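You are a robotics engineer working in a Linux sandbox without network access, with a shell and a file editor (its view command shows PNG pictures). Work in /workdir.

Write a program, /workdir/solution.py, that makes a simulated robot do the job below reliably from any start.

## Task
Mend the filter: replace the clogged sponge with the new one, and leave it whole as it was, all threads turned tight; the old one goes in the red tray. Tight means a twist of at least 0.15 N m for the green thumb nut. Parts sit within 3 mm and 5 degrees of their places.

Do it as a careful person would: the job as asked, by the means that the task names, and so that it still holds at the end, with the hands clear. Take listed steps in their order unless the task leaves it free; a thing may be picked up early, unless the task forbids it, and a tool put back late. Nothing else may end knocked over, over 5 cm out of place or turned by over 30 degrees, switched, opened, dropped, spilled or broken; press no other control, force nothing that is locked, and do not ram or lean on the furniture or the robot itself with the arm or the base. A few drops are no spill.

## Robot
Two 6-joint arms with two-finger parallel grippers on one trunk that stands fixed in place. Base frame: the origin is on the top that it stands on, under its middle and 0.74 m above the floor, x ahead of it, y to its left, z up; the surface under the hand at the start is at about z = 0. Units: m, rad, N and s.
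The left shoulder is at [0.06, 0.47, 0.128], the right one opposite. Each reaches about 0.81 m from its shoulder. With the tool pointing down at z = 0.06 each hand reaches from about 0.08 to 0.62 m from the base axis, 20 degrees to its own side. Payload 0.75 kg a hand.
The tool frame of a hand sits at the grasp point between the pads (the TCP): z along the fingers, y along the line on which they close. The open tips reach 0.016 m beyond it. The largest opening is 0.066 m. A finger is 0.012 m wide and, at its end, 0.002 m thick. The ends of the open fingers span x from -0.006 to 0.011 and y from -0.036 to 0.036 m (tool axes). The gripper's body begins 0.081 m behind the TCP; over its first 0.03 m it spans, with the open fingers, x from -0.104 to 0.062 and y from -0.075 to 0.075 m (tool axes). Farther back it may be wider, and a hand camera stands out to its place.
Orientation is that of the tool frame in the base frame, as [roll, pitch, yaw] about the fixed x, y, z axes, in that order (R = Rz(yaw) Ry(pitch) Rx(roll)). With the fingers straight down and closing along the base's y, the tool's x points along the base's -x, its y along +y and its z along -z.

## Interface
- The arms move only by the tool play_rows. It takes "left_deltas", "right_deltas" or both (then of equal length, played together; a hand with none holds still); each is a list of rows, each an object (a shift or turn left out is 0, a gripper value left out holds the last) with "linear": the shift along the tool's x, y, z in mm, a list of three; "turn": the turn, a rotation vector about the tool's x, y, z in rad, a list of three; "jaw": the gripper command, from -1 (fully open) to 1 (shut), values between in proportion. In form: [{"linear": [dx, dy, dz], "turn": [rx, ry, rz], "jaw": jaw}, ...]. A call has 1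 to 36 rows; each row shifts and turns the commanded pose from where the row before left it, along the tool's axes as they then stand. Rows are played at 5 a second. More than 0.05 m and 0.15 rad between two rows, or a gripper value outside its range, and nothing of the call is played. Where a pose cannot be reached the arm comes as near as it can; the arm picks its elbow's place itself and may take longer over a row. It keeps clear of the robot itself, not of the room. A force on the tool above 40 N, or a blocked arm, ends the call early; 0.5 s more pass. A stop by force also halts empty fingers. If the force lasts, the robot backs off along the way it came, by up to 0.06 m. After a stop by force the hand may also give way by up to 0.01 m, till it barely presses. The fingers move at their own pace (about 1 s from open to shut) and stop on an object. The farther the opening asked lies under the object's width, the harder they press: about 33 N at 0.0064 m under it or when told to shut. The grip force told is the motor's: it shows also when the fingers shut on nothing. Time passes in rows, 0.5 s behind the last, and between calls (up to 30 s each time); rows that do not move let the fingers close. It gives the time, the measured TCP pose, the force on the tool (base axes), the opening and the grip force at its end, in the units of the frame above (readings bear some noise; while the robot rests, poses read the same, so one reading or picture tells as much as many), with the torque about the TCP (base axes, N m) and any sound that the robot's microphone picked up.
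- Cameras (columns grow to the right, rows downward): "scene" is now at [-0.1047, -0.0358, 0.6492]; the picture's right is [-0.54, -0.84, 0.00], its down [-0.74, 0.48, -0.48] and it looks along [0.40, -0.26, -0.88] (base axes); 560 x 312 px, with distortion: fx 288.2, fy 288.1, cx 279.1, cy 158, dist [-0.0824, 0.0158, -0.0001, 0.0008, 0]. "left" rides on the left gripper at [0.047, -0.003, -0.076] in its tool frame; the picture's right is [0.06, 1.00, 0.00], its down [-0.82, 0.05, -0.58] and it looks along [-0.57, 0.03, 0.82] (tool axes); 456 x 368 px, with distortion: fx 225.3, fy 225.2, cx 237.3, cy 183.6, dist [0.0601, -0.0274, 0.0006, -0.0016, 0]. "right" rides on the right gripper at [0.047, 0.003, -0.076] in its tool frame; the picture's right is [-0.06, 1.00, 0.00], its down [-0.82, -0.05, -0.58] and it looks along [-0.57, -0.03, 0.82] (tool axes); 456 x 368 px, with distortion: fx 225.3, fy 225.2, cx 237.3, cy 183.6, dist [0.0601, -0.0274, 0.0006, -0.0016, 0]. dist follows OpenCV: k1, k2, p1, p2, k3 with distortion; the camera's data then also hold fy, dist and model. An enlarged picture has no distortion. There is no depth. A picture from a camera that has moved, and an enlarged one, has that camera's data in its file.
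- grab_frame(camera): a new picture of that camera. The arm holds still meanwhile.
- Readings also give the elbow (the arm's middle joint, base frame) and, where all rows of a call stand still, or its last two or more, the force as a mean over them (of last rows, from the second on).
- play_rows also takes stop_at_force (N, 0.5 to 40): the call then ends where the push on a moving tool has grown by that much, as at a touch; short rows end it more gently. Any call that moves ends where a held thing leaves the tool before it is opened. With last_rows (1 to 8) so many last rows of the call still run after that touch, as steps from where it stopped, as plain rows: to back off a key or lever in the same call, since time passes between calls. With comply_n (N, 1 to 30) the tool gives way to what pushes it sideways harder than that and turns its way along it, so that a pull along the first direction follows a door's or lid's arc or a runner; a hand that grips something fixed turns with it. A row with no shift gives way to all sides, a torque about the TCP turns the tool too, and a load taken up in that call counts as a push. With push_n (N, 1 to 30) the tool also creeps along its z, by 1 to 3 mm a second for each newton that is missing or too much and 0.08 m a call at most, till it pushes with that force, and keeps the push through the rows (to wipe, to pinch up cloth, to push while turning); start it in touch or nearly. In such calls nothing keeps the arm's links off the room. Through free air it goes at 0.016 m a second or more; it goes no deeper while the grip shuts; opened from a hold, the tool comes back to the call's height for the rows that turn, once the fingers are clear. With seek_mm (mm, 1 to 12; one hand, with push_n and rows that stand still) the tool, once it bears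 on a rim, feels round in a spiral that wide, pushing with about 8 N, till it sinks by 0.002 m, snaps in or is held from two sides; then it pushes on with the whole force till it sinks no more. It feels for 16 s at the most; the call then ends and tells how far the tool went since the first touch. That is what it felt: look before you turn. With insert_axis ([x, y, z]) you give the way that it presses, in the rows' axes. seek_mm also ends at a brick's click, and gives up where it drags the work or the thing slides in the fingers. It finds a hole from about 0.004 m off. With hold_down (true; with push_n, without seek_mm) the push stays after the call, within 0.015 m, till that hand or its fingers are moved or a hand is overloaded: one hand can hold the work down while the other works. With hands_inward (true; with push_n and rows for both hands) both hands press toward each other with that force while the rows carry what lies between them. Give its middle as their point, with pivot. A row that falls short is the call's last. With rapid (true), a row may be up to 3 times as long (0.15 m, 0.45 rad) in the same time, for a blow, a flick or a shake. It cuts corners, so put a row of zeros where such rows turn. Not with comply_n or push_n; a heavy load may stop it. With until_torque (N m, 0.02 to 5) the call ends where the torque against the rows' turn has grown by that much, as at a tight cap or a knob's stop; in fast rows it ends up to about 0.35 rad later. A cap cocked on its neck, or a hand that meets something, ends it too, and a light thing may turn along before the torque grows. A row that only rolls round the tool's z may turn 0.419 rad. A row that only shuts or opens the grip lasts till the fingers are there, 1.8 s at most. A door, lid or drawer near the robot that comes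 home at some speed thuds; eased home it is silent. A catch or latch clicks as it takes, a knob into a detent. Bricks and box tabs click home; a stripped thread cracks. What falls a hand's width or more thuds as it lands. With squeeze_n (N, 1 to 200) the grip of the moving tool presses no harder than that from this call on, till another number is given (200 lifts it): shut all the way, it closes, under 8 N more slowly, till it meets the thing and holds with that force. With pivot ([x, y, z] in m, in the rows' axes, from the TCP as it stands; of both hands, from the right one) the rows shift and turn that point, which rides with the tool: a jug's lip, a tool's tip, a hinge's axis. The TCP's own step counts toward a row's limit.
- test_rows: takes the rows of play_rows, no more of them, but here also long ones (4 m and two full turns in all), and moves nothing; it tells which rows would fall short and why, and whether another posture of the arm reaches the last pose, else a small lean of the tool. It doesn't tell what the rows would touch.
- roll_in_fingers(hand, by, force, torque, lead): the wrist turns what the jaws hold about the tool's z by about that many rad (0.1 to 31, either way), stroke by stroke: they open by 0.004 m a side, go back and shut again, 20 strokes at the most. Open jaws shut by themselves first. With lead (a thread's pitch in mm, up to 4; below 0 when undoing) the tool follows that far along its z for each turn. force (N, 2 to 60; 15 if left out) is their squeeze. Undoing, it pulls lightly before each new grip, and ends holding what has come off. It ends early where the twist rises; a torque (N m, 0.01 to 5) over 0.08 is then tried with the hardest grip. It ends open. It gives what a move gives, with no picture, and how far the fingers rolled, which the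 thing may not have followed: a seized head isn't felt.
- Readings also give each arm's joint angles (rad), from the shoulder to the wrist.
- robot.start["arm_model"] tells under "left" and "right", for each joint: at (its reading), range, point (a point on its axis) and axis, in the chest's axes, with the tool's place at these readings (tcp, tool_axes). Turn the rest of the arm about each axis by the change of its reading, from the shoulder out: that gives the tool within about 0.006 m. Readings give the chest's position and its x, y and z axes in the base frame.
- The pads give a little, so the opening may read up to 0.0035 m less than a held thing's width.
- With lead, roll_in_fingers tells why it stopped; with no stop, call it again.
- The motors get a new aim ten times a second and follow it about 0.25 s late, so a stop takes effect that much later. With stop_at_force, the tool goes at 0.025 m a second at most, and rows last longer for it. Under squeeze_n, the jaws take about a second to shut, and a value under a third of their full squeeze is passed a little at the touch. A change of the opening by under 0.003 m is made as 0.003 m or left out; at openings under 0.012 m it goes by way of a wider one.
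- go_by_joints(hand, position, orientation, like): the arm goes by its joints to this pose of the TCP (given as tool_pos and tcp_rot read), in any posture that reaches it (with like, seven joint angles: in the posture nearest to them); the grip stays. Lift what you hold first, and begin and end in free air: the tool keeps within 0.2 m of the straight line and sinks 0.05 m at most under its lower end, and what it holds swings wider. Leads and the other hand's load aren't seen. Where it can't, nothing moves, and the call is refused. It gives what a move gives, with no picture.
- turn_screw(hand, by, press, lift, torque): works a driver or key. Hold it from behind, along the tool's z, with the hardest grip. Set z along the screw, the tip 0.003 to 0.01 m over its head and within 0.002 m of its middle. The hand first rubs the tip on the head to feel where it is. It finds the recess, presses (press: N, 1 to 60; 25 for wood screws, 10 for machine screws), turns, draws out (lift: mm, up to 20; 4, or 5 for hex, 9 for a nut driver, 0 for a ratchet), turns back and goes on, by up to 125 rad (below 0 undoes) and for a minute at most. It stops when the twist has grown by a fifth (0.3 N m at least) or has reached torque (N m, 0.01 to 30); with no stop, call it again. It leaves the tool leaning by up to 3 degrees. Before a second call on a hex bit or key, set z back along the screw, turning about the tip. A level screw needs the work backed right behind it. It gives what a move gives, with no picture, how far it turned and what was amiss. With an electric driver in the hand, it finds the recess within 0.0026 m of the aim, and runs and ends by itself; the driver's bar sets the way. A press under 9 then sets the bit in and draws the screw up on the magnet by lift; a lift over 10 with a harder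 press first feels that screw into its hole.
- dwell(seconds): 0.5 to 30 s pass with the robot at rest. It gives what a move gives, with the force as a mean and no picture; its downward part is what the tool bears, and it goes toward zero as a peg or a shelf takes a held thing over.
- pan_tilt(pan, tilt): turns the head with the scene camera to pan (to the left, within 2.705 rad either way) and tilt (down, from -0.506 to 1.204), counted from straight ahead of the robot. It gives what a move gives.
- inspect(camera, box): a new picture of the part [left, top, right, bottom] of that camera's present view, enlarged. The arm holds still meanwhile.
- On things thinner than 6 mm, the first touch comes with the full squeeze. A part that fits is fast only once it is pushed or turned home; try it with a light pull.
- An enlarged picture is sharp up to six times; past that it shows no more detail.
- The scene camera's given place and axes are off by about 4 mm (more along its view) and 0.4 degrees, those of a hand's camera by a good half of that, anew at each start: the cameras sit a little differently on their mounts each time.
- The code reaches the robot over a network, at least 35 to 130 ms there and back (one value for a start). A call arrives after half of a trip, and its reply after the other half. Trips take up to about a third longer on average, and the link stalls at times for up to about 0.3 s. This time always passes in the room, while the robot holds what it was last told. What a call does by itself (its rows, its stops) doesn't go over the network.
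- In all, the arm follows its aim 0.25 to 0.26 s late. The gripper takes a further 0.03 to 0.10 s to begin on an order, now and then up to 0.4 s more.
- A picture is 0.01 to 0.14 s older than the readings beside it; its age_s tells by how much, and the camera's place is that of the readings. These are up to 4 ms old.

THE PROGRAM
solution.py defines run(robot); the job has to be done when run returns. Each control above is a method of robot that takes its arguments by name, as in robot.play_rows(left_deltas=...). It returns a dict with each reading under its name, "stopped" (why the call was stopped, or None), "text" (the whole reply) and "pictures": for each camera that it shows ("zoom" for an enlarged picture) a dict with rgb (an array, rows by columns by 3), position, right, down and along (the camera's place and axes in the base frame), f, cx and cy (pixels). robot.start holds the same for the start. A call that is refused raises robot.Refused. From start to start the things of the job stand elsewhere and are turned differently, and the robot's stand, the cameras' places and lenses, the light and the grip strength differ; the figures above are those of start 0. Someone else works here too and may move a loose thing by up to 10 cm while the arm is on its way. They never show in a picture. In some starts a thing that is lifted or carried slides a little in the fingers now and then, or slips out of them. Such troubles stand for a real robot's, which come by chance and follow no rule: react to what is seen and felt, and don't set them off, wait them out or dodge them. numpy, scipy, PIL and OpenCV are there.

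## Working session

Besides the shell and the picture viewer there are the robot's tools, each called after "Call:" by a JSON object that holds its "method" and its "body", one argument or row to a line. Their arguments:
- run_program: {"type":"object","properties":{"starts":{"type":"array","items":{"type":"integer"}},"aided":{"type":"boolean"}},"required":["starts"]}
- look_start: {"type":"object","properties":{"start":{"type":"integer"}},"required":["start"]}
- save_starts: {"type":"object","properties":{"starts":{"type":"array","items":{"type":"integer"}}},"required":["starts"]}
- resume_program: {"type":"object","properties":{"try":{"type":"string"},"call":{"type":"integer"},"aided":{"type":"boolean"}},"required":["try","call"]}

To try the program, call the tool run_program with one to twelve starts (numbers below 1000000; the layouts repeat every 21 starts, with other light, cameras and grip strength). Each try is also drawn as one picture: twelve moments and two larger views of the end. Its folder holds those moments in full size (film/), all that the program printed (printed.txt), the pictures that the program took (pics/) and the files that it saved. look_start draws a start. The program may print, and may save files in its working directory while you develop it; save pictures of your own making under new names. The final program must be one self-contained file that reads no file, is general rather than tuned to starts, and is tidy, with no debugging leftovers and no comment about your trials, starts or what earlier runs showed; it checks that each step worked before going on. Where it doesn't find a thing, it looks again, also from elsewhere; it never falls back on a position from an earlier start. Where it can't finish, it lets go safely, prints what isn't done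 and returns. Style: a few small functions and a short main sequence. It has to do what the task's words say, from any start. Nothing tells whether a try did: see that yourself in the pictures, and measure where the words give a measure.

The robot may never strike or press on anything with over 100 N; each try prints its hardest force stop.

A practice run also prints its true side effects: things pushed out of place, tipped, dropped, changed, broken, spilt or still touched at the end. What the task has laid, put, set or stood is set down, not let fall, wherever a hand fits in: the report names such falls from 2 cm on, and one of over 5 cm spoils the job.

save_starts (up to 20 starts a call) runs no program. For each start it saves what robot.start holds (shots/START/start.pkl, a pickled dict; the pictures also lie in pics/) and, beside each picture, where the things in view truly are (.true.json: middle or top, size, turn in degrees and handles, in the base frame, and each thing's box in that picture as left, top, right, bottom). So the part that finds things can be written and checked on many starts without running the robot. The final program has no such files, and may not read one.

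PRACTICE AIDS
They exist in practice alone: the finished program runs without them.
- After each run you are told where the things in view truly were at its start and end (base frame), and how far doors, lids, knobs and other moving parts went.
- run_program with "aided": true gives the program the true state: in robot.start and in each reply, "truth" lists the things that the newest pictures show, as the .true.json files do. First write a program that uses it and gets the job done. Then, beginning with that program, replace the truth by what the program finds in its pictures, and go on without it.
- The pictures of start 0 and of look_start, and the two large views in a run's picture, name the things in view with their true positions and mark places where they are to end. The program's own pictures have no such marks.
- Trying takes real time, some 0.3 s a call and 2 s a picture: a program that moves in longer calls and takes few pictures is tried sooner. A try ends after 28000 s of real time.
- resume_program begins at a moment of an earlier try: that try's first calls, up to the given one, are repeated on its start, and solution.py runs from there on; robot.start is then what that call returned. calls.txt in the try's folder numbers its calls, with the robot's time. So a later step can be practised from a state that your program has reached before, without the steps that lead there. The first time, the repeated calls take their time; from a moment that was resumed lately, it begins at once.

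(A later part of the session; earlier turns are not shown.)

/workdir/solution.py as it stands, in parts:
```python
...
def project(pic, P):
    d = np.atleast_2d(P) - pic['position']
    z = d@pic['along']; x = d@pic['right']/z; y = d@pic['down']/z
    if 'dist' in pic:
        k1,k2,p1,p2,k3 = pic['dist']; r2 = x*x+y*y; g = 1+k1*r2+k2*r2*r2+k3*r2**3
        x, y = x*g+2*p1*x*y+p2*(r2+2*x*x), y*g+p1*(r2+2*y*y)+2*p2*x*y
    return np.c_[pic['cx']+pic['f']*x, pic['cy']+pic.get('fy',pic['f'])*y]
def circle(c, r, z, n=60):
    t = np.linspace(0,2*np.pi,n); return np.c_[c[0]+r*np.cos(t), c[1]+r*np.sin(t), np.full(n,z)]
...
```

View /workdir/pics/m.png

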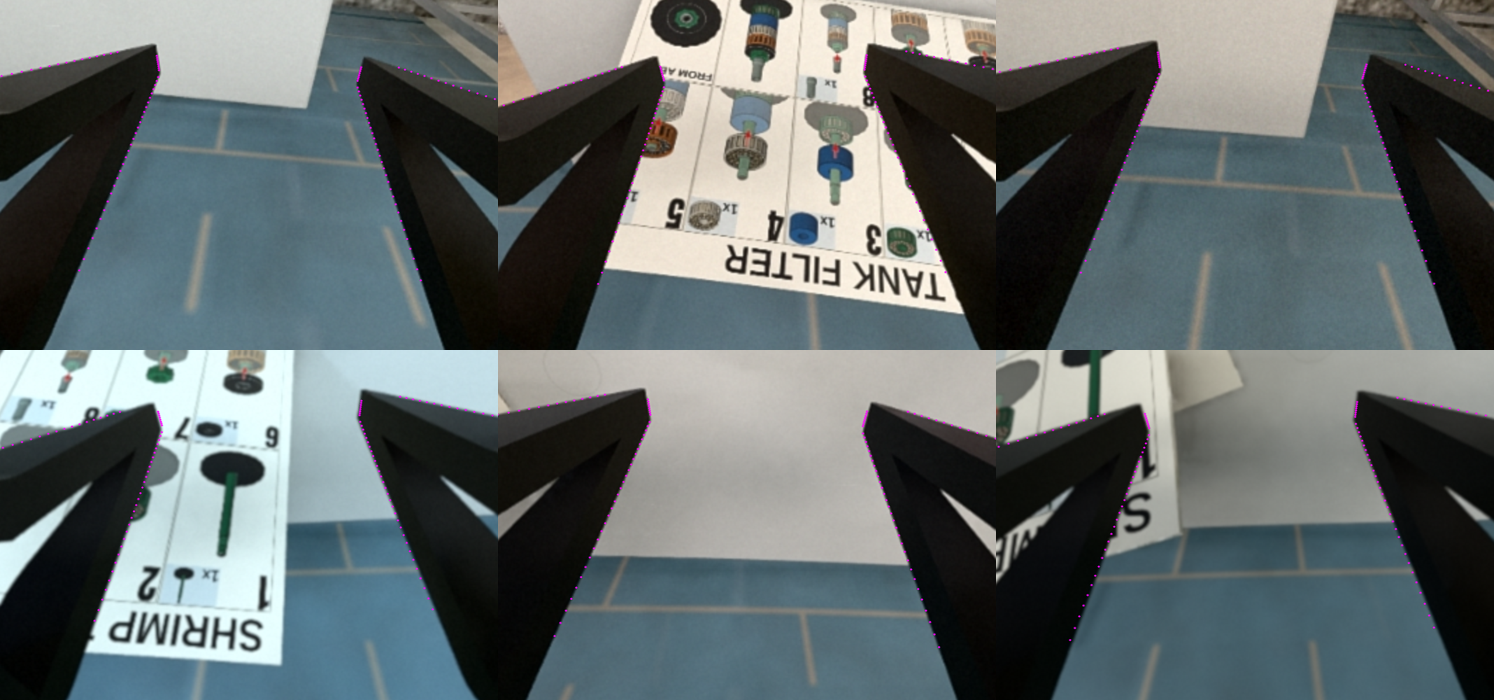

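```bash
mkdir -p /workdir/src; cd /workdir; cat > src/a_head.py <<'EOF'
"""Replace the clogged sponge of the filter and put the filter together again."""
import itertools

import cv2
import numpy as np
from scipy.spatial.transform import Rotation

MM = 0.001
UP = np.array([0.0, 0.0, 1.0])


class Trouble(Exception):
    """A step that could not be finished."""


def unit(v):
    return v / np.maximum(np.linalg.norm(v, axis=-1, keepdims=True), 1e-12)


def turn(vector):
    return cv2.Rodrigues(np.asarray(vector, float))[0]


def turn_of(matrix):
    return Rotation.from_matrix(matrix).as_rotvec()


def swing(a, b):
    """The smallest rotation that takes direction a to direction b."""
    axis = np.cross(a, b)
    if np.linalg.norm(axis) < 1e-9:
        axis = 1e-9 * unit(np.cross(a, [0.3, 1, 0.1]))
    return turn(unit(axis) * np.arctan2(np.linalg.norm(axis), a @ b))


def angle(a, b):
    return np.degrees(np.arccos(np.clip(a @ b, -1, 1)))


def hand_axes(heading, lean, up=UP):
    """Tool axes with the fingers leaning from straight down toward the heading."""
    return swing(UP, up) @ turn([0, 0, heading]) @ turn([0, -np.radians(lean), 0]) @ np.diag([-1.0, 1, -1])


# ---------------------------------------------------------------- shapes

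def tint(*rgb):
    """A colour as a direction in log RGB, where a camera's cast and exposure cancel across an edge."""
    return unit(np.log(rgb) - np.log(rgb).mean())


PALE, DARK = np.zeros(3), -unit(np.ones(3))
GREEN, ORANGE, BROWN, BLUE = tint(30, 130, 85), tint(220, 120, 20), tint(110, 75, 35), tint(40, 130, 220)


def drums(*rows, lift=0.0):
    """Coaxial cylinders given as (radius, bottom, top, tint) in mm."""
    return [(r * MM, low * MM + lift, high * MM + lift, colour) for r, low, high, colour in rows]

EOF
cat > src/b_vision.py <<'EOF'

# ---------------------------------------------------------------- seeing

class View:
    """A picture with its camera; `shift` corrects the camera's place."""

    def __init__(self, picture, shift=0.0):
        self.rgb = picture["rgb"].astype(np.float32)
        self.size = np.array(self.rgb.shape[1::-1])
        self.eye = np.array(picture["position"]) + shift
        self.axes = np.array([picture["right"], picture["down"], picture["along"]])
        self.f = picture["f"]
        self.lens = np.array([[self.f, 0, picture["cx"]], [0, picture.get("fy", self.f), picture["cy"]], [0, 0, 1]])
        self.dist = np.array(picture.get("dist", np.zeros(5)), float)

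    def project(self, points):
        local = (np.atleast_2d(points) - self.eye) @ self.axes.T
        x, y = (local[:, :2] / np.maximum(local[:, 2:], MM)).T
        k1, k2, p1, p2, k3 = self.dist
        r2 = np.minimum(x * x + y * y, 2.5)
        gain = 1 + k1 * r2 + k2 * r2 ** 2 + k3 * r2 ** 3
        bent = [x * gain + 2 * p1 * x * y + p2 * (r2 + 2 * x * x), y * gain + p1 * (r2 + 2 * y * y) + 2 * p2 * x * y]
        return np.column_stack(bent + [np.ones(len(x))]) @ self.lens[:2].T

    def rays(self, pixels):
        flat = cv2.undistortPoints(np.array(pixels, float).reshape(-1, 1, 2), self.lens, self.dist)[:, 0]
        return unit(np.column_stack([flat, np.ones(len(flat))]) @ self.axes)

    def on_level(self, pixels, height):
        rays = self.rays(pixels)
        return self.eye + rays * (height - self.eye[2]) / np.minimum(rays[:, 2:], -0.01)

    def across(self, points, tangents):
        """Pixels of points on an edge, and the edge's normals in the picture."""
        pixels = self.project(points)
        along = unit(self.project(points + 1e-4 * tangents) - pixels)
        return pixels, along[:, ::-1] * [1, -1]

    def shows(self, points):
        pixels = self.project(points)
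        ahead = (points - self.eye) @ self.axes[2] > 0.01
        return ahead & (pixels > 3).all(1) & (pixels < self.size - 4).all(1)


class Body:
    """A round thing: its drums, the middle of its bottom and its axis."""

    def __init__(self, shape, foot, axis=UP):
        self.shape, self.foot, self.axis = shape, np.array(foot, float), np.array(axis, float)
        self.score = 0.0

    def at(self, height):
        return self.foot + height * self.axis

    def middle(self):
        return self.at(np.mean([(low + high) / 2 for _, low, high, _ in self.shape]))

    def moved(self, shift, rotation=np.eye(3)):
        middle = self.middle()
        return Body(self.shape, middle + shift + rotation @ (self.foot - middle), rotation @ self.axis)

    def hit(self, eye, rays):
        """Distance to the body along each ray, and the tint met there."""
        frame = swing(UP, self.axis)
        start, rays = (eye - self.foot) @ frame, rays @ frame
        nearest, tints = np.full(len(rays), np.inf), np.zeros((len(rays), 3))
        a, b = (rays[:, :2] ** 2).sum(1) + 1e-12, rays[:, :2] @ start[:2]
        for radius, low, high, colour in self.shape:
            square = b * b - a * (start[:2] @ start[:2] - radius ** 2)
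            root = np.sqrt(np.maximum(square, 0))
            caps = np.array([low - start[2], high - start[2]])[:, None] / rays[:, 2]
            enter, leave = np.maximum((-b - root) / a, caps.min(0)), np.minimum((-b + root) / a, caps.max(0))
            met = (square > 0) & (enter <= leave) & (enter > 0) & (enter < nearest)
            nearest[met], tints[met] = enter[met], colour
        return nearest, tints

    def outline(self, view):
        """Points on the rims and flanks that the body does not hide itself, their normals and colour steps."""
        frame = swing(UP, self.axis)
        eye = (view.eye - self.foot) @ frame
        points, tangents = [], []
        for radius, low, high, _ in self.shape:
            a = np.linspace(0, 2 * np.pi, int(16 + radius * 2000), endpoint=False)
            for z in [low, high] if high - low > MM else [high]:
                points.append(np.column_stack([radius * np.cos(a), radius * np.sin(a), z + 0 * a]))
                tangents.append(np.column_stack([-np.sin(a), np.cos(a), 0 * a]))
            z = np.arange(low + MM, high - 0.9 * MM, 2 * MM)
            spread = np.arccos(min(1, radius / (np.hypot(*eye[:2]) + 1e-9)))
            for a in np.arctan2(eye[1], eye[0]) + np.array([-spread, spread]):
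                points.append(np.column_stack([0 * z + radius * np.cos(a), 0 * z + radius * np.sin(a), z]))
                tangents.append(np.tile(UP, (len(z), 1)))
        points = np.vstack(points) @ frame.T + self.foot
        pixels, normals = view.across(points, np.vstack(tangents) @ frame.T)
        distance = np.linalg.norm(points - view.eye, axis=1)
        aside = normals * (0.7 * MM * view.f / distance)[:, None]
        (far_a, tint_a), (far_b, tint_b) = [self.hit(view.eye, view.rays(pixels + k * aside)) for k in (1, -1)]
        seen = np.maximum(far_a, far_b) > distance - 3 * MM
        return points[seen], normals[seen], unit(tint_a - tint_b)[seen]


class Fingers:
    """The two fingers of a hand, to calibrate its camera and to know what they hide."""
    EDGES = [((-1.6, 0, 14), (-11.8, 0, -45), 30), ((5, 0, 15.7), (0, 0, 15.7), 12), ((10.5, 41.8, -25), (7.2, 10.4, 12), 25)]

    def __init__(self, foot, axes, opening):
        self.foot, self.axes, self.opening, self.axis = foot, axes, opening, axes[:, 2]

    def middle(self):
        return self.foot

    def moved(self, shift, rotation=np.eye(3)):
        return Fingers(self.foot + shift, rotation @ self.axes, self.opening)

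    def hides(self, eye, points):
        line = eye + (points - eye)[:, None] * np.linspace(0.02, 0.99, 90)[:, None]
        x, y, z = np.moveaxis((line - self.foot) @ self.axes, -1, 0)
        back, out = 0.017 - z, np.abs(y) - self.opening / 2
        return ((back > 0) & (out > -MM) & (out < 0.009 + 0.85 * back) & (np.abs(x - 0.002) < 0.005 + 0.17 * back)).any(1)

    def outline(self, view):
        points = np.vstack([np.linspace(a, b, n) for a, b, n in self.EDGES]) * MM + [0, self.opening / 2, 0]
        tangents = np.vstack([np.tile(np.subtract(b, a), (n, 1)) for a, b, n in self.EDGES])
        points = np.vstack([points, points * [1, -1, 1]]) @ self.axes.T + self.foot
        tangents = unit(np.vstack([tangents, tangents * [-1, 1, -1]])) @ self.axes.T
        return points, view.across(points, tangents)[1], np.tile(DARK, (len(points), 1))


def visible_outline(view, body, screens):
    points, normals, steps = body.outline(view)
    seen = view.shows(points)
    for screen in screens:
        if isinstance(screen, Fingers):
            seen &= ~screen.hides(view.eye, points)
        else:
            distance = np.linalg.norm(points - view.eye, axis=1)
            seen &= screen.hit(view.eye, unit(points - view.eye))[0] > distance
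    return points[seen], normals[seen], steps[seen]


def pick(image, pixels):
    pixels = pixels.astype(np.float32)
    return cv2.remap(image, pixels[..., 0], pixels[..., 1], cv2.INTER_LINEAR, borderMode=cv2.BORDER_REPLICATE)


def edge_match(one_side, other_side, steps):
    """From 0 to 1, how much the colours across an edge differ in the expected way."""
    change = np.log((one_side + 12) / (other_side + 12))
    expected = np.maximum((change * steps[:, None]).sum(-1), 0)
    size = np.where(steps.any(1)[:, None], expected, 0.6 * np.linalg.norm(change, axis=-1))
    return size / (size + 0.15)


def pixels_per_mm(view, body):
    return view.f * MM / max(0.03, (body.middle() - view.eye) @ view.axes[2])


def sweep(view, body, screens, reach):
    """The body at the place within reach where its outline meets the picture's edges best."""
    scale = pixels_per_mm(view, body)
    image = cv2.GaussianBlur(view.rgb, (0, 0), max(0.6, 0.7 * scale))
    grid = np.arange(-reach, reach + 1e-6, max(MM, reach / 25))
    grid = np.stack(np.meshgrid(grid, grid), -1).reshape(-1, 2)
    best, best_score = body, 0
    for depth in np.linspace(-1, 1, 5) * min(reach, 0.012):
        tried = body.moved(depth * unit(body.middle() - view.eye))
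        points, normals, steps = [x[::2] for x in visible_outline(view, tried, screens)]
        if len(points) < 8:
            continue
        pixels = view.project(points)[:, None] + grid / MM * pixels_per_mm(view, tried)
        aside = normals[:, None] * max(1.2, 1.2 * scale)
        score = edge_match(pick(image, pixels + aside), pick(image, pixels - aside), steps).mean(0)
        score *= 1 - 0.1 * ((grid ** 2).sum(1) + depth ** 2) / reach ** 2
        if score.max() > best_score:
            best, best_score = tried.moved(grid[score.argmax()] @ view.axes[:2]), score.max()
    return best


def nearest_edges(view, pixels, normals, steps, window, scale):
    """Offset in mm to the best edge along each normal, and how good that edge is."""
    image = cv2.GaussianBlur(view.rgb, (0, 0), max(0.6, 0.15 * window * scale))
    offsets = np.linspace(-1, 1, 31) * max(2, window * scale)
    line = pixels[:, None] + offsets[:, None] * normals[:, None]
    aside = normals[:, None] * max(0.7, 0.25 * window * scale)
    a, b = pick(image, line + aside), pick(image, line - aside)
    contrast = np.linalg.norm(a - b, axis=-1)
    before, here, after = contrast[:, :-2], contrast[:, 1:-1], contrast[:, 2:]
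    worth = (edge_match(a, b, steps) * (1 - 0.4 * (offsets / offsets[-1]) ** 2))[:, 1:-1] * (here >= before) * (here > after)
    peaks = offsets[1:-1] + (offsets[1] - offsets[0]) * 0.5 * (before - after) / np.minimum(before - 2 * here + after, -1e-6)
    best = np.arange(len(pixels)), worth.argmax(1)
    return np.clip(peaks[best], offsets[0], offsets[-1]) / scale, worth[best]


def fit(view, guess, screens=(), reach=0.008, lean=3.0):
    """The body moved onto the picture's edges. Its score is the share of its outline that was found."""
    body = sweep(view, guess, screens, reach)
    prior = np.diag([1 / reach] * 3 + [1 / np.radians(lean)] * 2) ** 2
    for window in (3, 2.5, 2, 1.5, 1.2, 1, 1):
        points, normals, steps = visible_outline(view, body, screens)
        if len(points) < 15:
            body.score = 0.0
            return body
        scale, pixels, sides = pixels_per_mm(view, body), view.project(points), swing(UP, body.axis)[:, :2]
        offsets, worth = nearest_edges(view, pixels, normals, steps, window, scale)
        motions = list(np.eye(3)) + [np.cross(side, points - body.middle()) for side in sides.T]
        slopes = np.column_stack([((view.project(points + 1e-5 * m) - pixels) * normals).sum(1) for m in motions]) / (1e-5 * scale)
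        back = np.r_[guess.middle() - body.middle(), np.cross(body.axis, guess.axis) @ sides]
        change = np.zeros(5)
        for _ in range(5):
            weights = 4 * worth / (1 + ((offsets - slopes @ change) / (0.25 * window)) ** 2)
            change = np.linalg.solve(slopes.T @ (slopes * weights[:, None]) + prior, slopes.T @ (weights * offsets) + prior @ back)
        body = body.moved(change[:3], turn(sides @ change[3:]))
    body.score = np.mean((np.abs(offsets - slopes @ change) < max(0.5, 0.7 / scale)) & (worth > 0.2))
    return body

EOF
cat > src/c_arm.py <<'EOF'

# ---------------------------------------------------------------- an arm

JOINTS = [0, 1, 3, 4, 5, 6]
WIDEST = 0.066


class Arm:
    """Moves one arm in spite of its joints' friction, and looks through its camera."""

    def __init__(self, robot, side):
        self.robot, self.side = robot, side
        model, chest = robot.start["arm_model"][side], np.array(robot.start["chest position"])
        self.zero, self.limits = np.array(model["at"])[JOINTS], np.array(model["range"])[JOINTS]
        self.hinges, self.pivots = unit(np.array(model["axis"])[JOINTS]), np.array(model["point"])[JOINTS] + chest
        self.tool = np.array(model["tcp"]) + chest, Rotation.from_matrix(np.array(model["tool_axes"]).T).as_matrix()
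        self.shoulder = self.pivots[1]
        self.q = self.zero
        self.read(robot.start)
        self.aim = self.pos, self.axes
        self.sag = -self.friction(self.q)[1]
        self.camera = View(robot.start["pictures"][side])
        self.mount = (self.camera.eye - self.pos) @ self.axes, self.camera.axes @ self.axes
        self.mount_error = np.zeros(3)

    def chain(self, q):
        """The tool's place and axes, and each joint's place and axis."""
        rotation, shift, pivots, hinges = np.eye(3), np.zeros(3), [], []
        for pivot, hinge, amount in zip(self.pivots, self.hinges, q - self.zero):
            pivots.append(rotation @ pivot + shift)
            hinges.append(rotation @ hinge)
            rotation = rotation @ turn(hinge * amount)
            shift = pivots[-1] - rotation @ pivot
        return rotation @ self.tool[0] + shift, rotation @ self.tool[1], np.array(pivots), np.array(hinges)

    def joints_for(self, pos, axes, near):
        """Joint angles for a tool pose, or None where it is out of reach."""
        q = near.copy()
        for _ in range(30):
            got_pos, got_axes, pivots, hinges = self.chain(q)
            miss = np.r_[pos - got_pos, cv2.Rodrigues(axes @ got_axes.T)[0].ravel()]
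            if np.abs(miss).max() < 3e-5:
                return q
            slopes = np.vstack([np.cross(hinges, got_pos - pivots).T, hinges.T])
            step = np.linalg.solve(slopes.T @ slopes + 1e-6 * np.eye(6), slopes.T @ miss)
            q += step * min(1, 0.5 / np.abs(step).max())
        return None

    def friction(self, q):
        """How far each joint trails its command while it moves, and how far gravity pulls it."""
        out = np.linalg.norm((self.chain(q)[2][4] - self.shoulder)[:2])
        return np.array([3.3, 4 + 33 * out, 7.3, 3.5, 4.8, 3.3]) * MM, np.array([0, 62 * out, -30 * out, 0, 20 * out, 0]) * MM

    def read(self, reply):
        name = self.side + "_"
        self.pos = np.array(reply[name + "tool_pos"])
        self.axes = Rotation.from_euler("xyz", reply[name + "tcp_rot"]).as_matrix()
        self.opening, self.force = reply[name + "gripper_width"], np.array(reply[name + "ft_force"])
        rough = np.array(reply[name + "joint angles"])[JOINTS]
        exact = self.joints_for(self.pos, self.axes, rough)
        self.q = rough if exact is None else exact
        return reply

    def play(self, rows, **options):
        return self.read(self.robot.play_rows(**{self.side + "_deltas": rows}, **options))

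    def follow(self, poses, **options):
        """Command these poses, one a row. Tells whether all were played."""
        for first in range(0, len(poses), 36):
            rows, aims = [], [self.aim]
            for pos, axes in poses[first:first + 36]:
                last_pos, last_axes = aims[-1]
                rows.append({"linear": ((pos - last_pos) @ last_axes / MM).tolist(), "turn": turn_of(last_axes.T @ axes).tolist()})
                aims.append((pos, axes))
            self.reply = self.play(rows, **options)
            self.aim = aims[-1]
            if self.reply["stopped"]:
                way = unit(aims[-1][0] - aims[0][0])
                self.aim = aims[-1][0] + way * ((self.pos - aims[-1][0]) @ way), self.aim[1]
                return False
        return True

    def line(self, start, end, step):
        """Joint angles along the straight way between two poses; None if some are out of reach."""
        (pos, axes, q), (end_pos, end_axes) = start, end
        rotation = turn_of(axes.T @ end_axes)
        count = int(max(1, np.ceil(np.linalg.norm(end_pos - pos) / step), np.ceil(np.linalg.norm(rotation) / 0.09)))
        path = [q]
        for share in np.arange(1, count + 1) / count:
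            path.append(self.joints_for(pos + share * (end_pos - pos), axes @ turn(share * rotation), path[-1]))
            if path[-1] is None:
                return None
        return path

    def travel(self, path, relax=True, **options):
        """Go along joint angles, each joint's command leading it by its friction."""
        commands, ways = [], np.zeros(6)
        for before, q in zip(path, path[1:]):
            ways = np.where(np.abs(q - before) > MM / len(path), np.sign(q - before), ways)
            trail, pull = self.friction(q)
            commands.append(q - pull - self.sag + ways * trail)
        commands += [commands[-1], commands[-1] - ways * trail] if relax else []
        done = self.follow([self.chain(q)[:2] for q in commands], **options)
        if done:
            self.sag = self.sag + 0.6 * np.clip(self.q - path[-1], -0.02, 0.02)
        return done

    def move(self, pos, axes=None, step=0.025, **options):
        axes = self.axes if axes is None else axes
        path = self.line((self.pos, self.axes, self.q), (pos, axes), step)
        if path is None:
            raise Trouble(f"the {self.side} hand cannot reach {pos.round(3)}")
        return self.travel(path, **options)

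    def settle(self, pos, axes, within=0.8 * MM, point=np.zeros(3), tries=6):
        """Move until the tool's point is where it would be at this pose."""
        for _ in range(tries):
            self.move(pos, axes, step=0.008)
            miss = np.linalg.norm(self.pos + self.axes @ point - pos - axes @ point)
            if miss < within:
                break
        return miss

    def grip(self, squeeze):
        self.play([{"jaw": 1}], squeeze_n=squeeze)
        return self.opening

    def open(self, width=WIDEST):
        self.play([{"jaw": max(-1, 1 - 2 * width / WIDEST)}])

    def fingers(self):
        return Fingers(self.pos, self.axes, self.opening)

    def look(self, *bodies, margin=0.012):
        """A picture from the hand, enlarged on the bodies if any are given."""
        if not bodies:
            return View(self.robot.grab_frame(camera=self.side)["pictures"][self.side], self.axes @ self.mount_error)
        self.camera.eye, self.camera.axes = self.pos + self.axes @ self.mount[0], self.mount[1] @ self.axes.T
        reply = self.robot.inspect(camera=self.side, box=frame_around(self.camera, bodies, margin))
        return View(reply["pictures"]["zoom"], self.axes @ self.mount_error)

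    def calibrate(self):
        """Find how the camera truly sits from where the open fingers appear."""
        seen = fit(self.look(), self.fingers(), reach=0.008, lean=0.1)
        if seen.score > 0.6:
            self.mount_error = self.mount_error + (self.pos - seen.foot) @ self.axes
        return seen.score > 0.6


def frame_around(view, bodies, margin):
    """The box of the picture that holds the bodies."""
    a = np.linspace(0, 2 * np.pi, 16, endpoint=False)
    points = np.vstack([body.at(z) + (radius + margin) * np.column_stack([np.cos(a), np.sin(a), 0 * a]) @ swing(UP, body.axis).T
                        for body in bodies for radius, low, high, _ in body.shape for z in (low - margin, high + margin)])
    pixels = view.project(points)
    low = np.clip(pixels.min(0), 0, view.size - 50)
    return [*low.tolist(), *np.clip(pixels.max(0), low + 50, view.size).tolist()]

EOF
cat > dev/hook.py <<'EOF'

# ======== dev hook
import pickle
np.set_printoptions(precision=4, suppress=True, linewidth=200)
LOG=[]
_fit=fit
def overlay(view, body, screens):
    im=view.rgb.astype(np.uint8).copy()
    P,N,D=visible_outline(view,body,screens)
    for u in view.project(P) if len(P) else []: cv2.circle(im,tuple((u*16).astype(int)),9,(255,0,255),-1,cv2.LINE_AA,4)
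    return im
def fit(view, guess, screens=(), **kw):
    b=_fit(view,guess,screens,**kw)
    v=View.__new__(View); v.__dict__.update(view.__dict__); v.rgb=view.rgb.astype(np.uint8)
    LOG.append(dict(tag=f'{b.score:.2f}',pic=dict(rgb=overlay(view,b,screens)),view=v.__dict__,guess=(type(guess).__name__,guess.__dict__),body=b.__dict__,screens=[(type(s).__name__,s.__dict__) for s in screens],kw=kw))
    print(f'  fit#{len(LOG)-1} score {b.score:.2f} moved {np.round((b.middle()-guess.middle())*1000,1)} lean {np.round(np.degrees(b.axis[:2]),1)} foot {b.foot}')
    return b
def keep(view,tag=''):
    d=dict(view.__dict__); d['rgb']=view.rgb.astype(np.uint8); LOG.append(dict(tag=tag,pic=dict(rgb=d['rgb']),view=d))
def save(): pickle.dump(LOG,open('log.pkl','wb'))
STD = ('clock','left_','right_','chest','head pan','right joints','left joints')
def extra(r):
    x=[l for l in r['text'].split('\n') if not l.startswith(STD)]
    if x: print('   >>', x)
def tr(robot, *names, cam='scene'):
    t = robot.grab_frame(camera=cam).get('truth',[])
    print('   truth', [(x['name'].split()[-2][:3]+x['name'].split()[-1], x['centre'], x['yaw'], x['tilt']) for x in t if any(n in x['name'] for n in names) and 'centre' in x])
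def thing(r, name): return next(t for t in r['truth'] if t['name'] == name)
_play=Arm.play
def _play2(self, rows, **o):
    r=_play(self, rows, **o); extra(r); return r
Arm.play=_play2
EOF
cat > dev/e1.py <<'EOF'
BASE=drums((53,0,8,DARK),(28,20,46,GREEN))
SP=drums((28,46,81,BROWN)); WH=drums((28,81,107,PALE)); OR=drums((28,107,133,ORANGE)); CO=drums((29,133,143,DARK))
NUT=drums((17,143,157,GREEN)); PIPE=drums((11,161,173,PALE),(9,177,211,PALE),(6,211,211.1,DARK)); ROD=drums((7.5,46,170,GREEN))
def grasp_pose(body,h,heading,lean,pad):
    R=hand_axes(heading,lean,body.axis); return body.at(h)-R@pad, R
def heading_to(arm,p): d=p-arm.shoulder; return np.arctan2(d[1],d[0])
def run(robot):
  try:
    a=Arm(robot,'right'); b=Arm(robot,'left')
    c=np.array(thing(robot.start,'filter stand')['centre']); c[2]=0
    full=BASE+SP+WH+OR+CO+NUT+PIPE
    ha,hb=heading_to(a,c),heading_to(b,c); ua=np.array([np.cos(ha),np.sin(ha),0]); ub=np.array([np.cos(hb),np.sin(hb),0])
    PAD=np.array([.0025,0,.010])
    b.move(c-0.14*ub+[0,0,0.25],hand_axes(hb,30)); print(b.calibrate(),b.mount_error)
    b.move(c-0.08*ub+[0,0,0.07],hand_axes(hb,65))
    S=Body(full,c); S=fit(b.look(S,margin=.02),S,[b.fingers()],reach=.02,lean=5)
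    p,R=grasp_pose(S,0.033,hb,65,np.array([.0025,0,.008]))
    print(b.settle(p-0.04*ub+[0,0,.005],R)); S=fit(b.look(S),S,[b.fingers()],reach=.005)
    p,R=grasp_pose(S,0.033,hb,65,np.array([.0025,0,.008]))
    print(b.settle(p,R)); keep(b.look(),'hold'); print(b.grip(30),b.force,(b.pos-p)*1000)
    b.follow([(b.aim[0]-0.010*UP,b.aim[1])]*2); print(b.force,(b.pos-p)*1000); tr(robot,'stand')
    # pipe
    a.move(c+[0,0,0.26]-0.03*ua,hand_axes(ha,15)); print(a.calibrate(),a.mount_error)
    S=Body(full,c); S=fit(a.look(S,margin=.02),S,[a.fingers()],reach=.02,lean=5)
    p,R=grasp_pose(S,0.190,ha,15,PAD); print(a.settle(p,R)); S=fit(a.look(S),S,[a.fingers()],reach=.004)
    p,R=grasp_pose(S,0.190,ha,15,PAD); print(a.settle(p,R)); print(a.grip(33),(a.pos-p)*1000)
    a.move(a.pos+0.035*S.axis,step=0.003); tr(robot,'stand','pipe'); keep(a.look(),'pipe held')
    def park(s,h,lean):
        R=hand_axes(ha,lean,S.axis); s=np.array([*s,S.foot[2]+h])-R@PAD
        a.move(np.r_[s[:2],a.pos[2]]); a.move(s+[0,0,.015],relax=False); print(a.move(s-[0,0,.012],step=.004,stop_at_force=5,relax=False),(a.pos-s)*1000,a.force)
        a.open(min(WIDEST,a.opening+0.02)); a.move(a.pos+[0,0,0.06]); a.open(); keep(a.look(),'parked'); a.move(np.r_[a.pos[:2],0.24])
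    park([0.03,-0.22],0.029,15)
    # nut
    a.move(c+[0,0,0.21],hand_axes(ha,0)); S=Body(BASE+SP+WH+OR+CO+NUT+ROD,S.foot,S.axis); S=fit(a.look(S),S,[a.fingers()],reach=.006)
    p,R=grasp_pose(S,0.1615,ha,0,np.zeros(3)); print(a.settle(p+0.02*S.axis,R)); S=fit(a.look(S),S,[a.fingers()],reach=.003)
    p,R=grasp_pose(S,0.1615,ha,0,np.zeros(3)); print(a.settle(p,R)); keep(a.look(),'at nut')
    print(a.grip(25)); keep(a.look(),'nut grip')
    for k in range(4):
        r=a.read(robot.roll_in_fingers(hand='right',by=-6.3,force=25,lead=-2)); extra(r); print((a.pos-p)*1000,a.opening,r['clock'],a.q); tr(robot,'stand','nut'); keep(a.look(),'rolled')
        if a.opening<0.037: break
  finally: save()
EOF
cat > dev/mk.sh <<'EOF'
#!/bin/bash
cd /workdir; cat src/a_head.py src/b_vision.py src/c_arm.py dev/hook.py "$@" > solution.py
EOF
chmod +x dev/mk.sh; dev/mk.sh dev/e1.py
```

```text
(no output)
```

Call:
{"method": "run_program", "body": {
  "starts": [1],
  "aided": true
}}

```text
start 1: the program crashed; ended at 7 s after 5 calls; force stops 0; side effects: none; picture: runs/010_start1/film.png
truly, at the start (base frame, m): filter stand middle [0.251, -0.09, 0.086], turned -162.0 degrees; green gravel basket middle [0.251, -0.09, 0.033], turned -162.0 degrees; new sponge middle [0.116, -0.13, 0.018], turned -115.0 degrees; white ring basket middle [0.251, -0.09, 0.094], turned -162.0 degrees; orange carbon basket middle [0.251, -0.09, 0.12], turned -162.0 degrees; filter cover middle [0.251, -0.09, 0.138], turned -162.0 degrees; green thumb nut middle [0.251, -0.09, 0.15], turned -162.0 degrees; outlet pipe middle [0.251, -0.09, 0.186], turned -162.0 degrees; clogged sponge middle [0.251, -0.09, 0.063], turned -162.0 degrees; tower scrap top [0.137, 0.149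, 0.004], turned -110.0 degrees; leaflet middle [0.422, -0.455, 0.133], turned -101.0 degrees
truly, at the end (base frame, m): filter stand middle [0.251, -0.09, 0.086], turned -162.0 degrees; green gravel basket middle [0.251, -0.09, 0.033], turned -162.0 degrees; new sponge middle [0.116, -0.13, 0.018], turned -115.0 degrees; white ring basket middle [0.251, -0.09, 0.094], turned -162.0 degrees; orange carbon basket middle [0.251, -0.09, 0.12], turned -162.0 degrees; filter cover middle [0.251, -0.09, 0.138], turned -162.0 degrees; green thumb nut middle [0.251, -0.09, 0.15], turned -162.0 degrees; outlet pipe middle [0.251, -0.09, 0.186], turned -162.0 degrees; clogged sponge middle [0.251, -0.09, 0.063], turned -162.0 degrees; tower scrap top [0.137, 0.149, 0.004], turned -110.0 degrees; red tray middle [0.137, 0.149, 0.015], turned -110.0 degrees; leaflet middle [0.422, -0.455, 0.133], turned -101.0 degrees
  fit#0 score 0.86 moved [ 2.  -0.9 -0.7] lean [  9.8 -25.8] foot [0.2081 0.0429 0.2409]
True [ 0.001  -0.0016 -0.0014]
   >> ["left hand out of reach, approached as far as the arm can: row 6 (row 6: the arm can't take that pose from this posture; short by 0.016 m and 0.052 rad)"]
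  fit#1 score 0.80 moved [  5.3   5.9 -11.2] lean [-2.  -3.4] foot [ 0.2605 -0.0771 -0.0109]
Traceback (most recent call last):
  File "solution.py", line 481, in run
    print(b.settle(p-0.04*ub+[0,0,.005],R)); S=fit(b.look(S),S,[b.fingers()],reach=.005)
          ~~~~~~~~^^^^^^^^^^^^^^^^^^^^^^^^
  File "solution.py", line 391, in settle
    self.move(pos, axes, step=0.008)
    ~~~~~~~~~^^^^^^^^^^^^^^^^^^^^^^^
  File "solution.py", line 386, in move
    return self.travel(path, **options)
           ~~~~~~~~~~~^^^^^^^^^^^^^^^^^
  File "solution.py", line 376, in travel
    done = self.follow([self.chain(q)[:2] for q in commands], **options)
  File "solution.py", line 348, in follow
    self.reply = self.play(rows, **options)
                 ~~~~~~~~~^^^^^^^^^^^^^^^^^
  File "solution.py", line 462, in _play2
    r=_play(self, rows, **o); extra(r); return r
  File "solution.py", line 338, in play
    return self.read(self.robot.play_rows(**{self.side + "_deltas": rows}, **options))
                     ~~~~~~~~~~~~~~~~~~~~^^^^^^^^^^^^^^^^^^^^^^^^^^^^^^^^^^^^^^^^^^^^
Refused: row 1 steps farther than a row can; nothing moved
```

```bash
cd /workdir; python3 - <<'EOF'
import re
s=open('src/c_arm.py').read()
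s=s.replace("""        self.sag = -self.friction(self.q)[1]
""","")
s=s.replace("self.aim = self.pos, self.axes\n","self.aim = self.chain(self.q - self.friction(self.q)[1])[:2]\n")
s=s.replace("""                way = unit(aims[-1][0] - aims[0][0])
                self.aim = aims[-1][0] + way * ((self.pos - aims[-1][0]) @ way), self.aim[1]
""","""                self.aim = self.chain(self.q - self.friction(self.q)[1])[:2]
""")
s=s.replace("q - pull - self.sag + ways","q - pull + ways")
s=s.replace("""            self.sag = self.sag + 0.6 * np.clip(self.q - path[-1], -0.02, 0.02)
""","""            pos, axes = self.chain(path[-1])[:2]
            self.aim = self.aim[0] + 0.6 * np.clip(self.pos - pos, -0.01, 0.01), turn(0.6 * turn_of(self.axes @ axes.T)) @ self.aim[1]
""")
open('src/c_arm.py','w').write(s)
EOF
cat > dev/e0.py <<'EOF'
BASE=drums((53,0,8,DARK),(28,20,46,GREEN))
SP=drums((28,46,81,BROWN)); WH=drums((28,81,107,PALE)); OR=drums((28,107,133,ORANGE)); CO=drums((29,133,143,DARK))
NUT=drums((17,143,157,GREEN)); PIPE=drums((11,161,173,PALE),(9,177,211,PALE),(6,211,211.1,DARK)); ROD=drums((7.5,46,170,GREEN))
def grasp_pose(body,h,heading,lean,pad):
    R=hand_axes(heading,lean,body.axis); return body.at(h)-R@pad, R
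def heading_to(arm,p): d=p-arm.shoulder; return np.arctan2(d[1],d[0])
def way(h): return np.array([np.cos(h),np.sin(h),0])
def ik(arm,p,R):
    m=1 if arm.side=='right' else -1
    w=p-0.2*R[:,2]-arm.shoulder; D=np.linalg.norm(w)
    if D>0.6: return None
    best=None
    for q4 in (0,1.2,-1.2,2.2,-2.2):
        q=arm.joints_for(p,R,np.array([m*np.arctan2(w[1],w[0]),0,1.5,q4,0.8,-q4]))
        if q is None: continue
        q[[3,5]]=(q[[3,5]]+np.pi)%(2*np.pi)-np.pi
        if q[4]>0 and (q>arm.limits[:,0]+.05).all() and (q<arm.limits[:,1]-.05).all(): return q
def jmove(arm,p,R):
    q=ik(arm,p,R); n=int(np.abs(q-arm.q).max()/0.05)+2
    return arm.travel(list(np.linspace(arm.q,q,n)))
EOF
cat > dev/e2.py <<'EOF'
def run(robot):
  D=[]
  try:
    c=np.array(thing(robot.start,'filter stand')['centre']); c[2]=0
    full=BASE+SP+WH+OR+CO+NUT+PIPE
    for side in ('right','left'):
        a=Arm(robot,side); home=a.pos+[0,0,0.02],a.axes; h=heading_to(a,c); m=1 if side=='right' else -1
        first=True
        for dh,lean,back,z in [(0,10,.06,.28),(0,0,.02,.25),(0,0,.06,.24),(40,0,.03,.25),(90,0,.03,.25),(-40,0,.03,.25),(0,15,.03,.25),(-20,30,.09,.24),(0,30,.09,.24),(30,45,.09,.23),(35,45,.09,.16),(35,45,.09,.1),(35,65,.09,.08),(35,45,.1,.22),(0,10,.06,.28)]:
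            hh=h+m*np.radians(dh); p=c-back*way(hh)+[0,0,z]; R=hand_axes(hh,lean)
            q=ik(a,p,R)
            if q is None or q[4]<0.25: print('skip',dh,lean); continue
            jmove(a,p,R); e0=(a.pos-p)*1000; a.move(p,R); e1=(a.pos-p)*1000
            if first: a.calibrate(); first=False
            S=Body(full,c); S=_fit(a.look(S,margin=.02),S,[a.fingers()],reach=.02,lean=5)
            print(side[0],dh,lean,z,e0.round(1),e1.round(1),f'{S.score:.2f}',((S.at(.15)-c-[0,0,.15])*1000).round(1),np.degrees(S.axis[:2]).round(1))
            D.append(dict(side=side,q=a.q,pos=a.pos,axes=a.axes,foot=S.foot,axis=S.axis,score=S.score,c=c))
        jmove(a,np.array([.25,-m*.42,.32]),hand_axes(0,0))
  finally: pickle.dump((D,{k:v for k,v in robot.start.items()}),open('D.pkl','wb'))
EOF
dev/mk.sh dev/e0.py dev/e2.py
```

```text
(no output)
```

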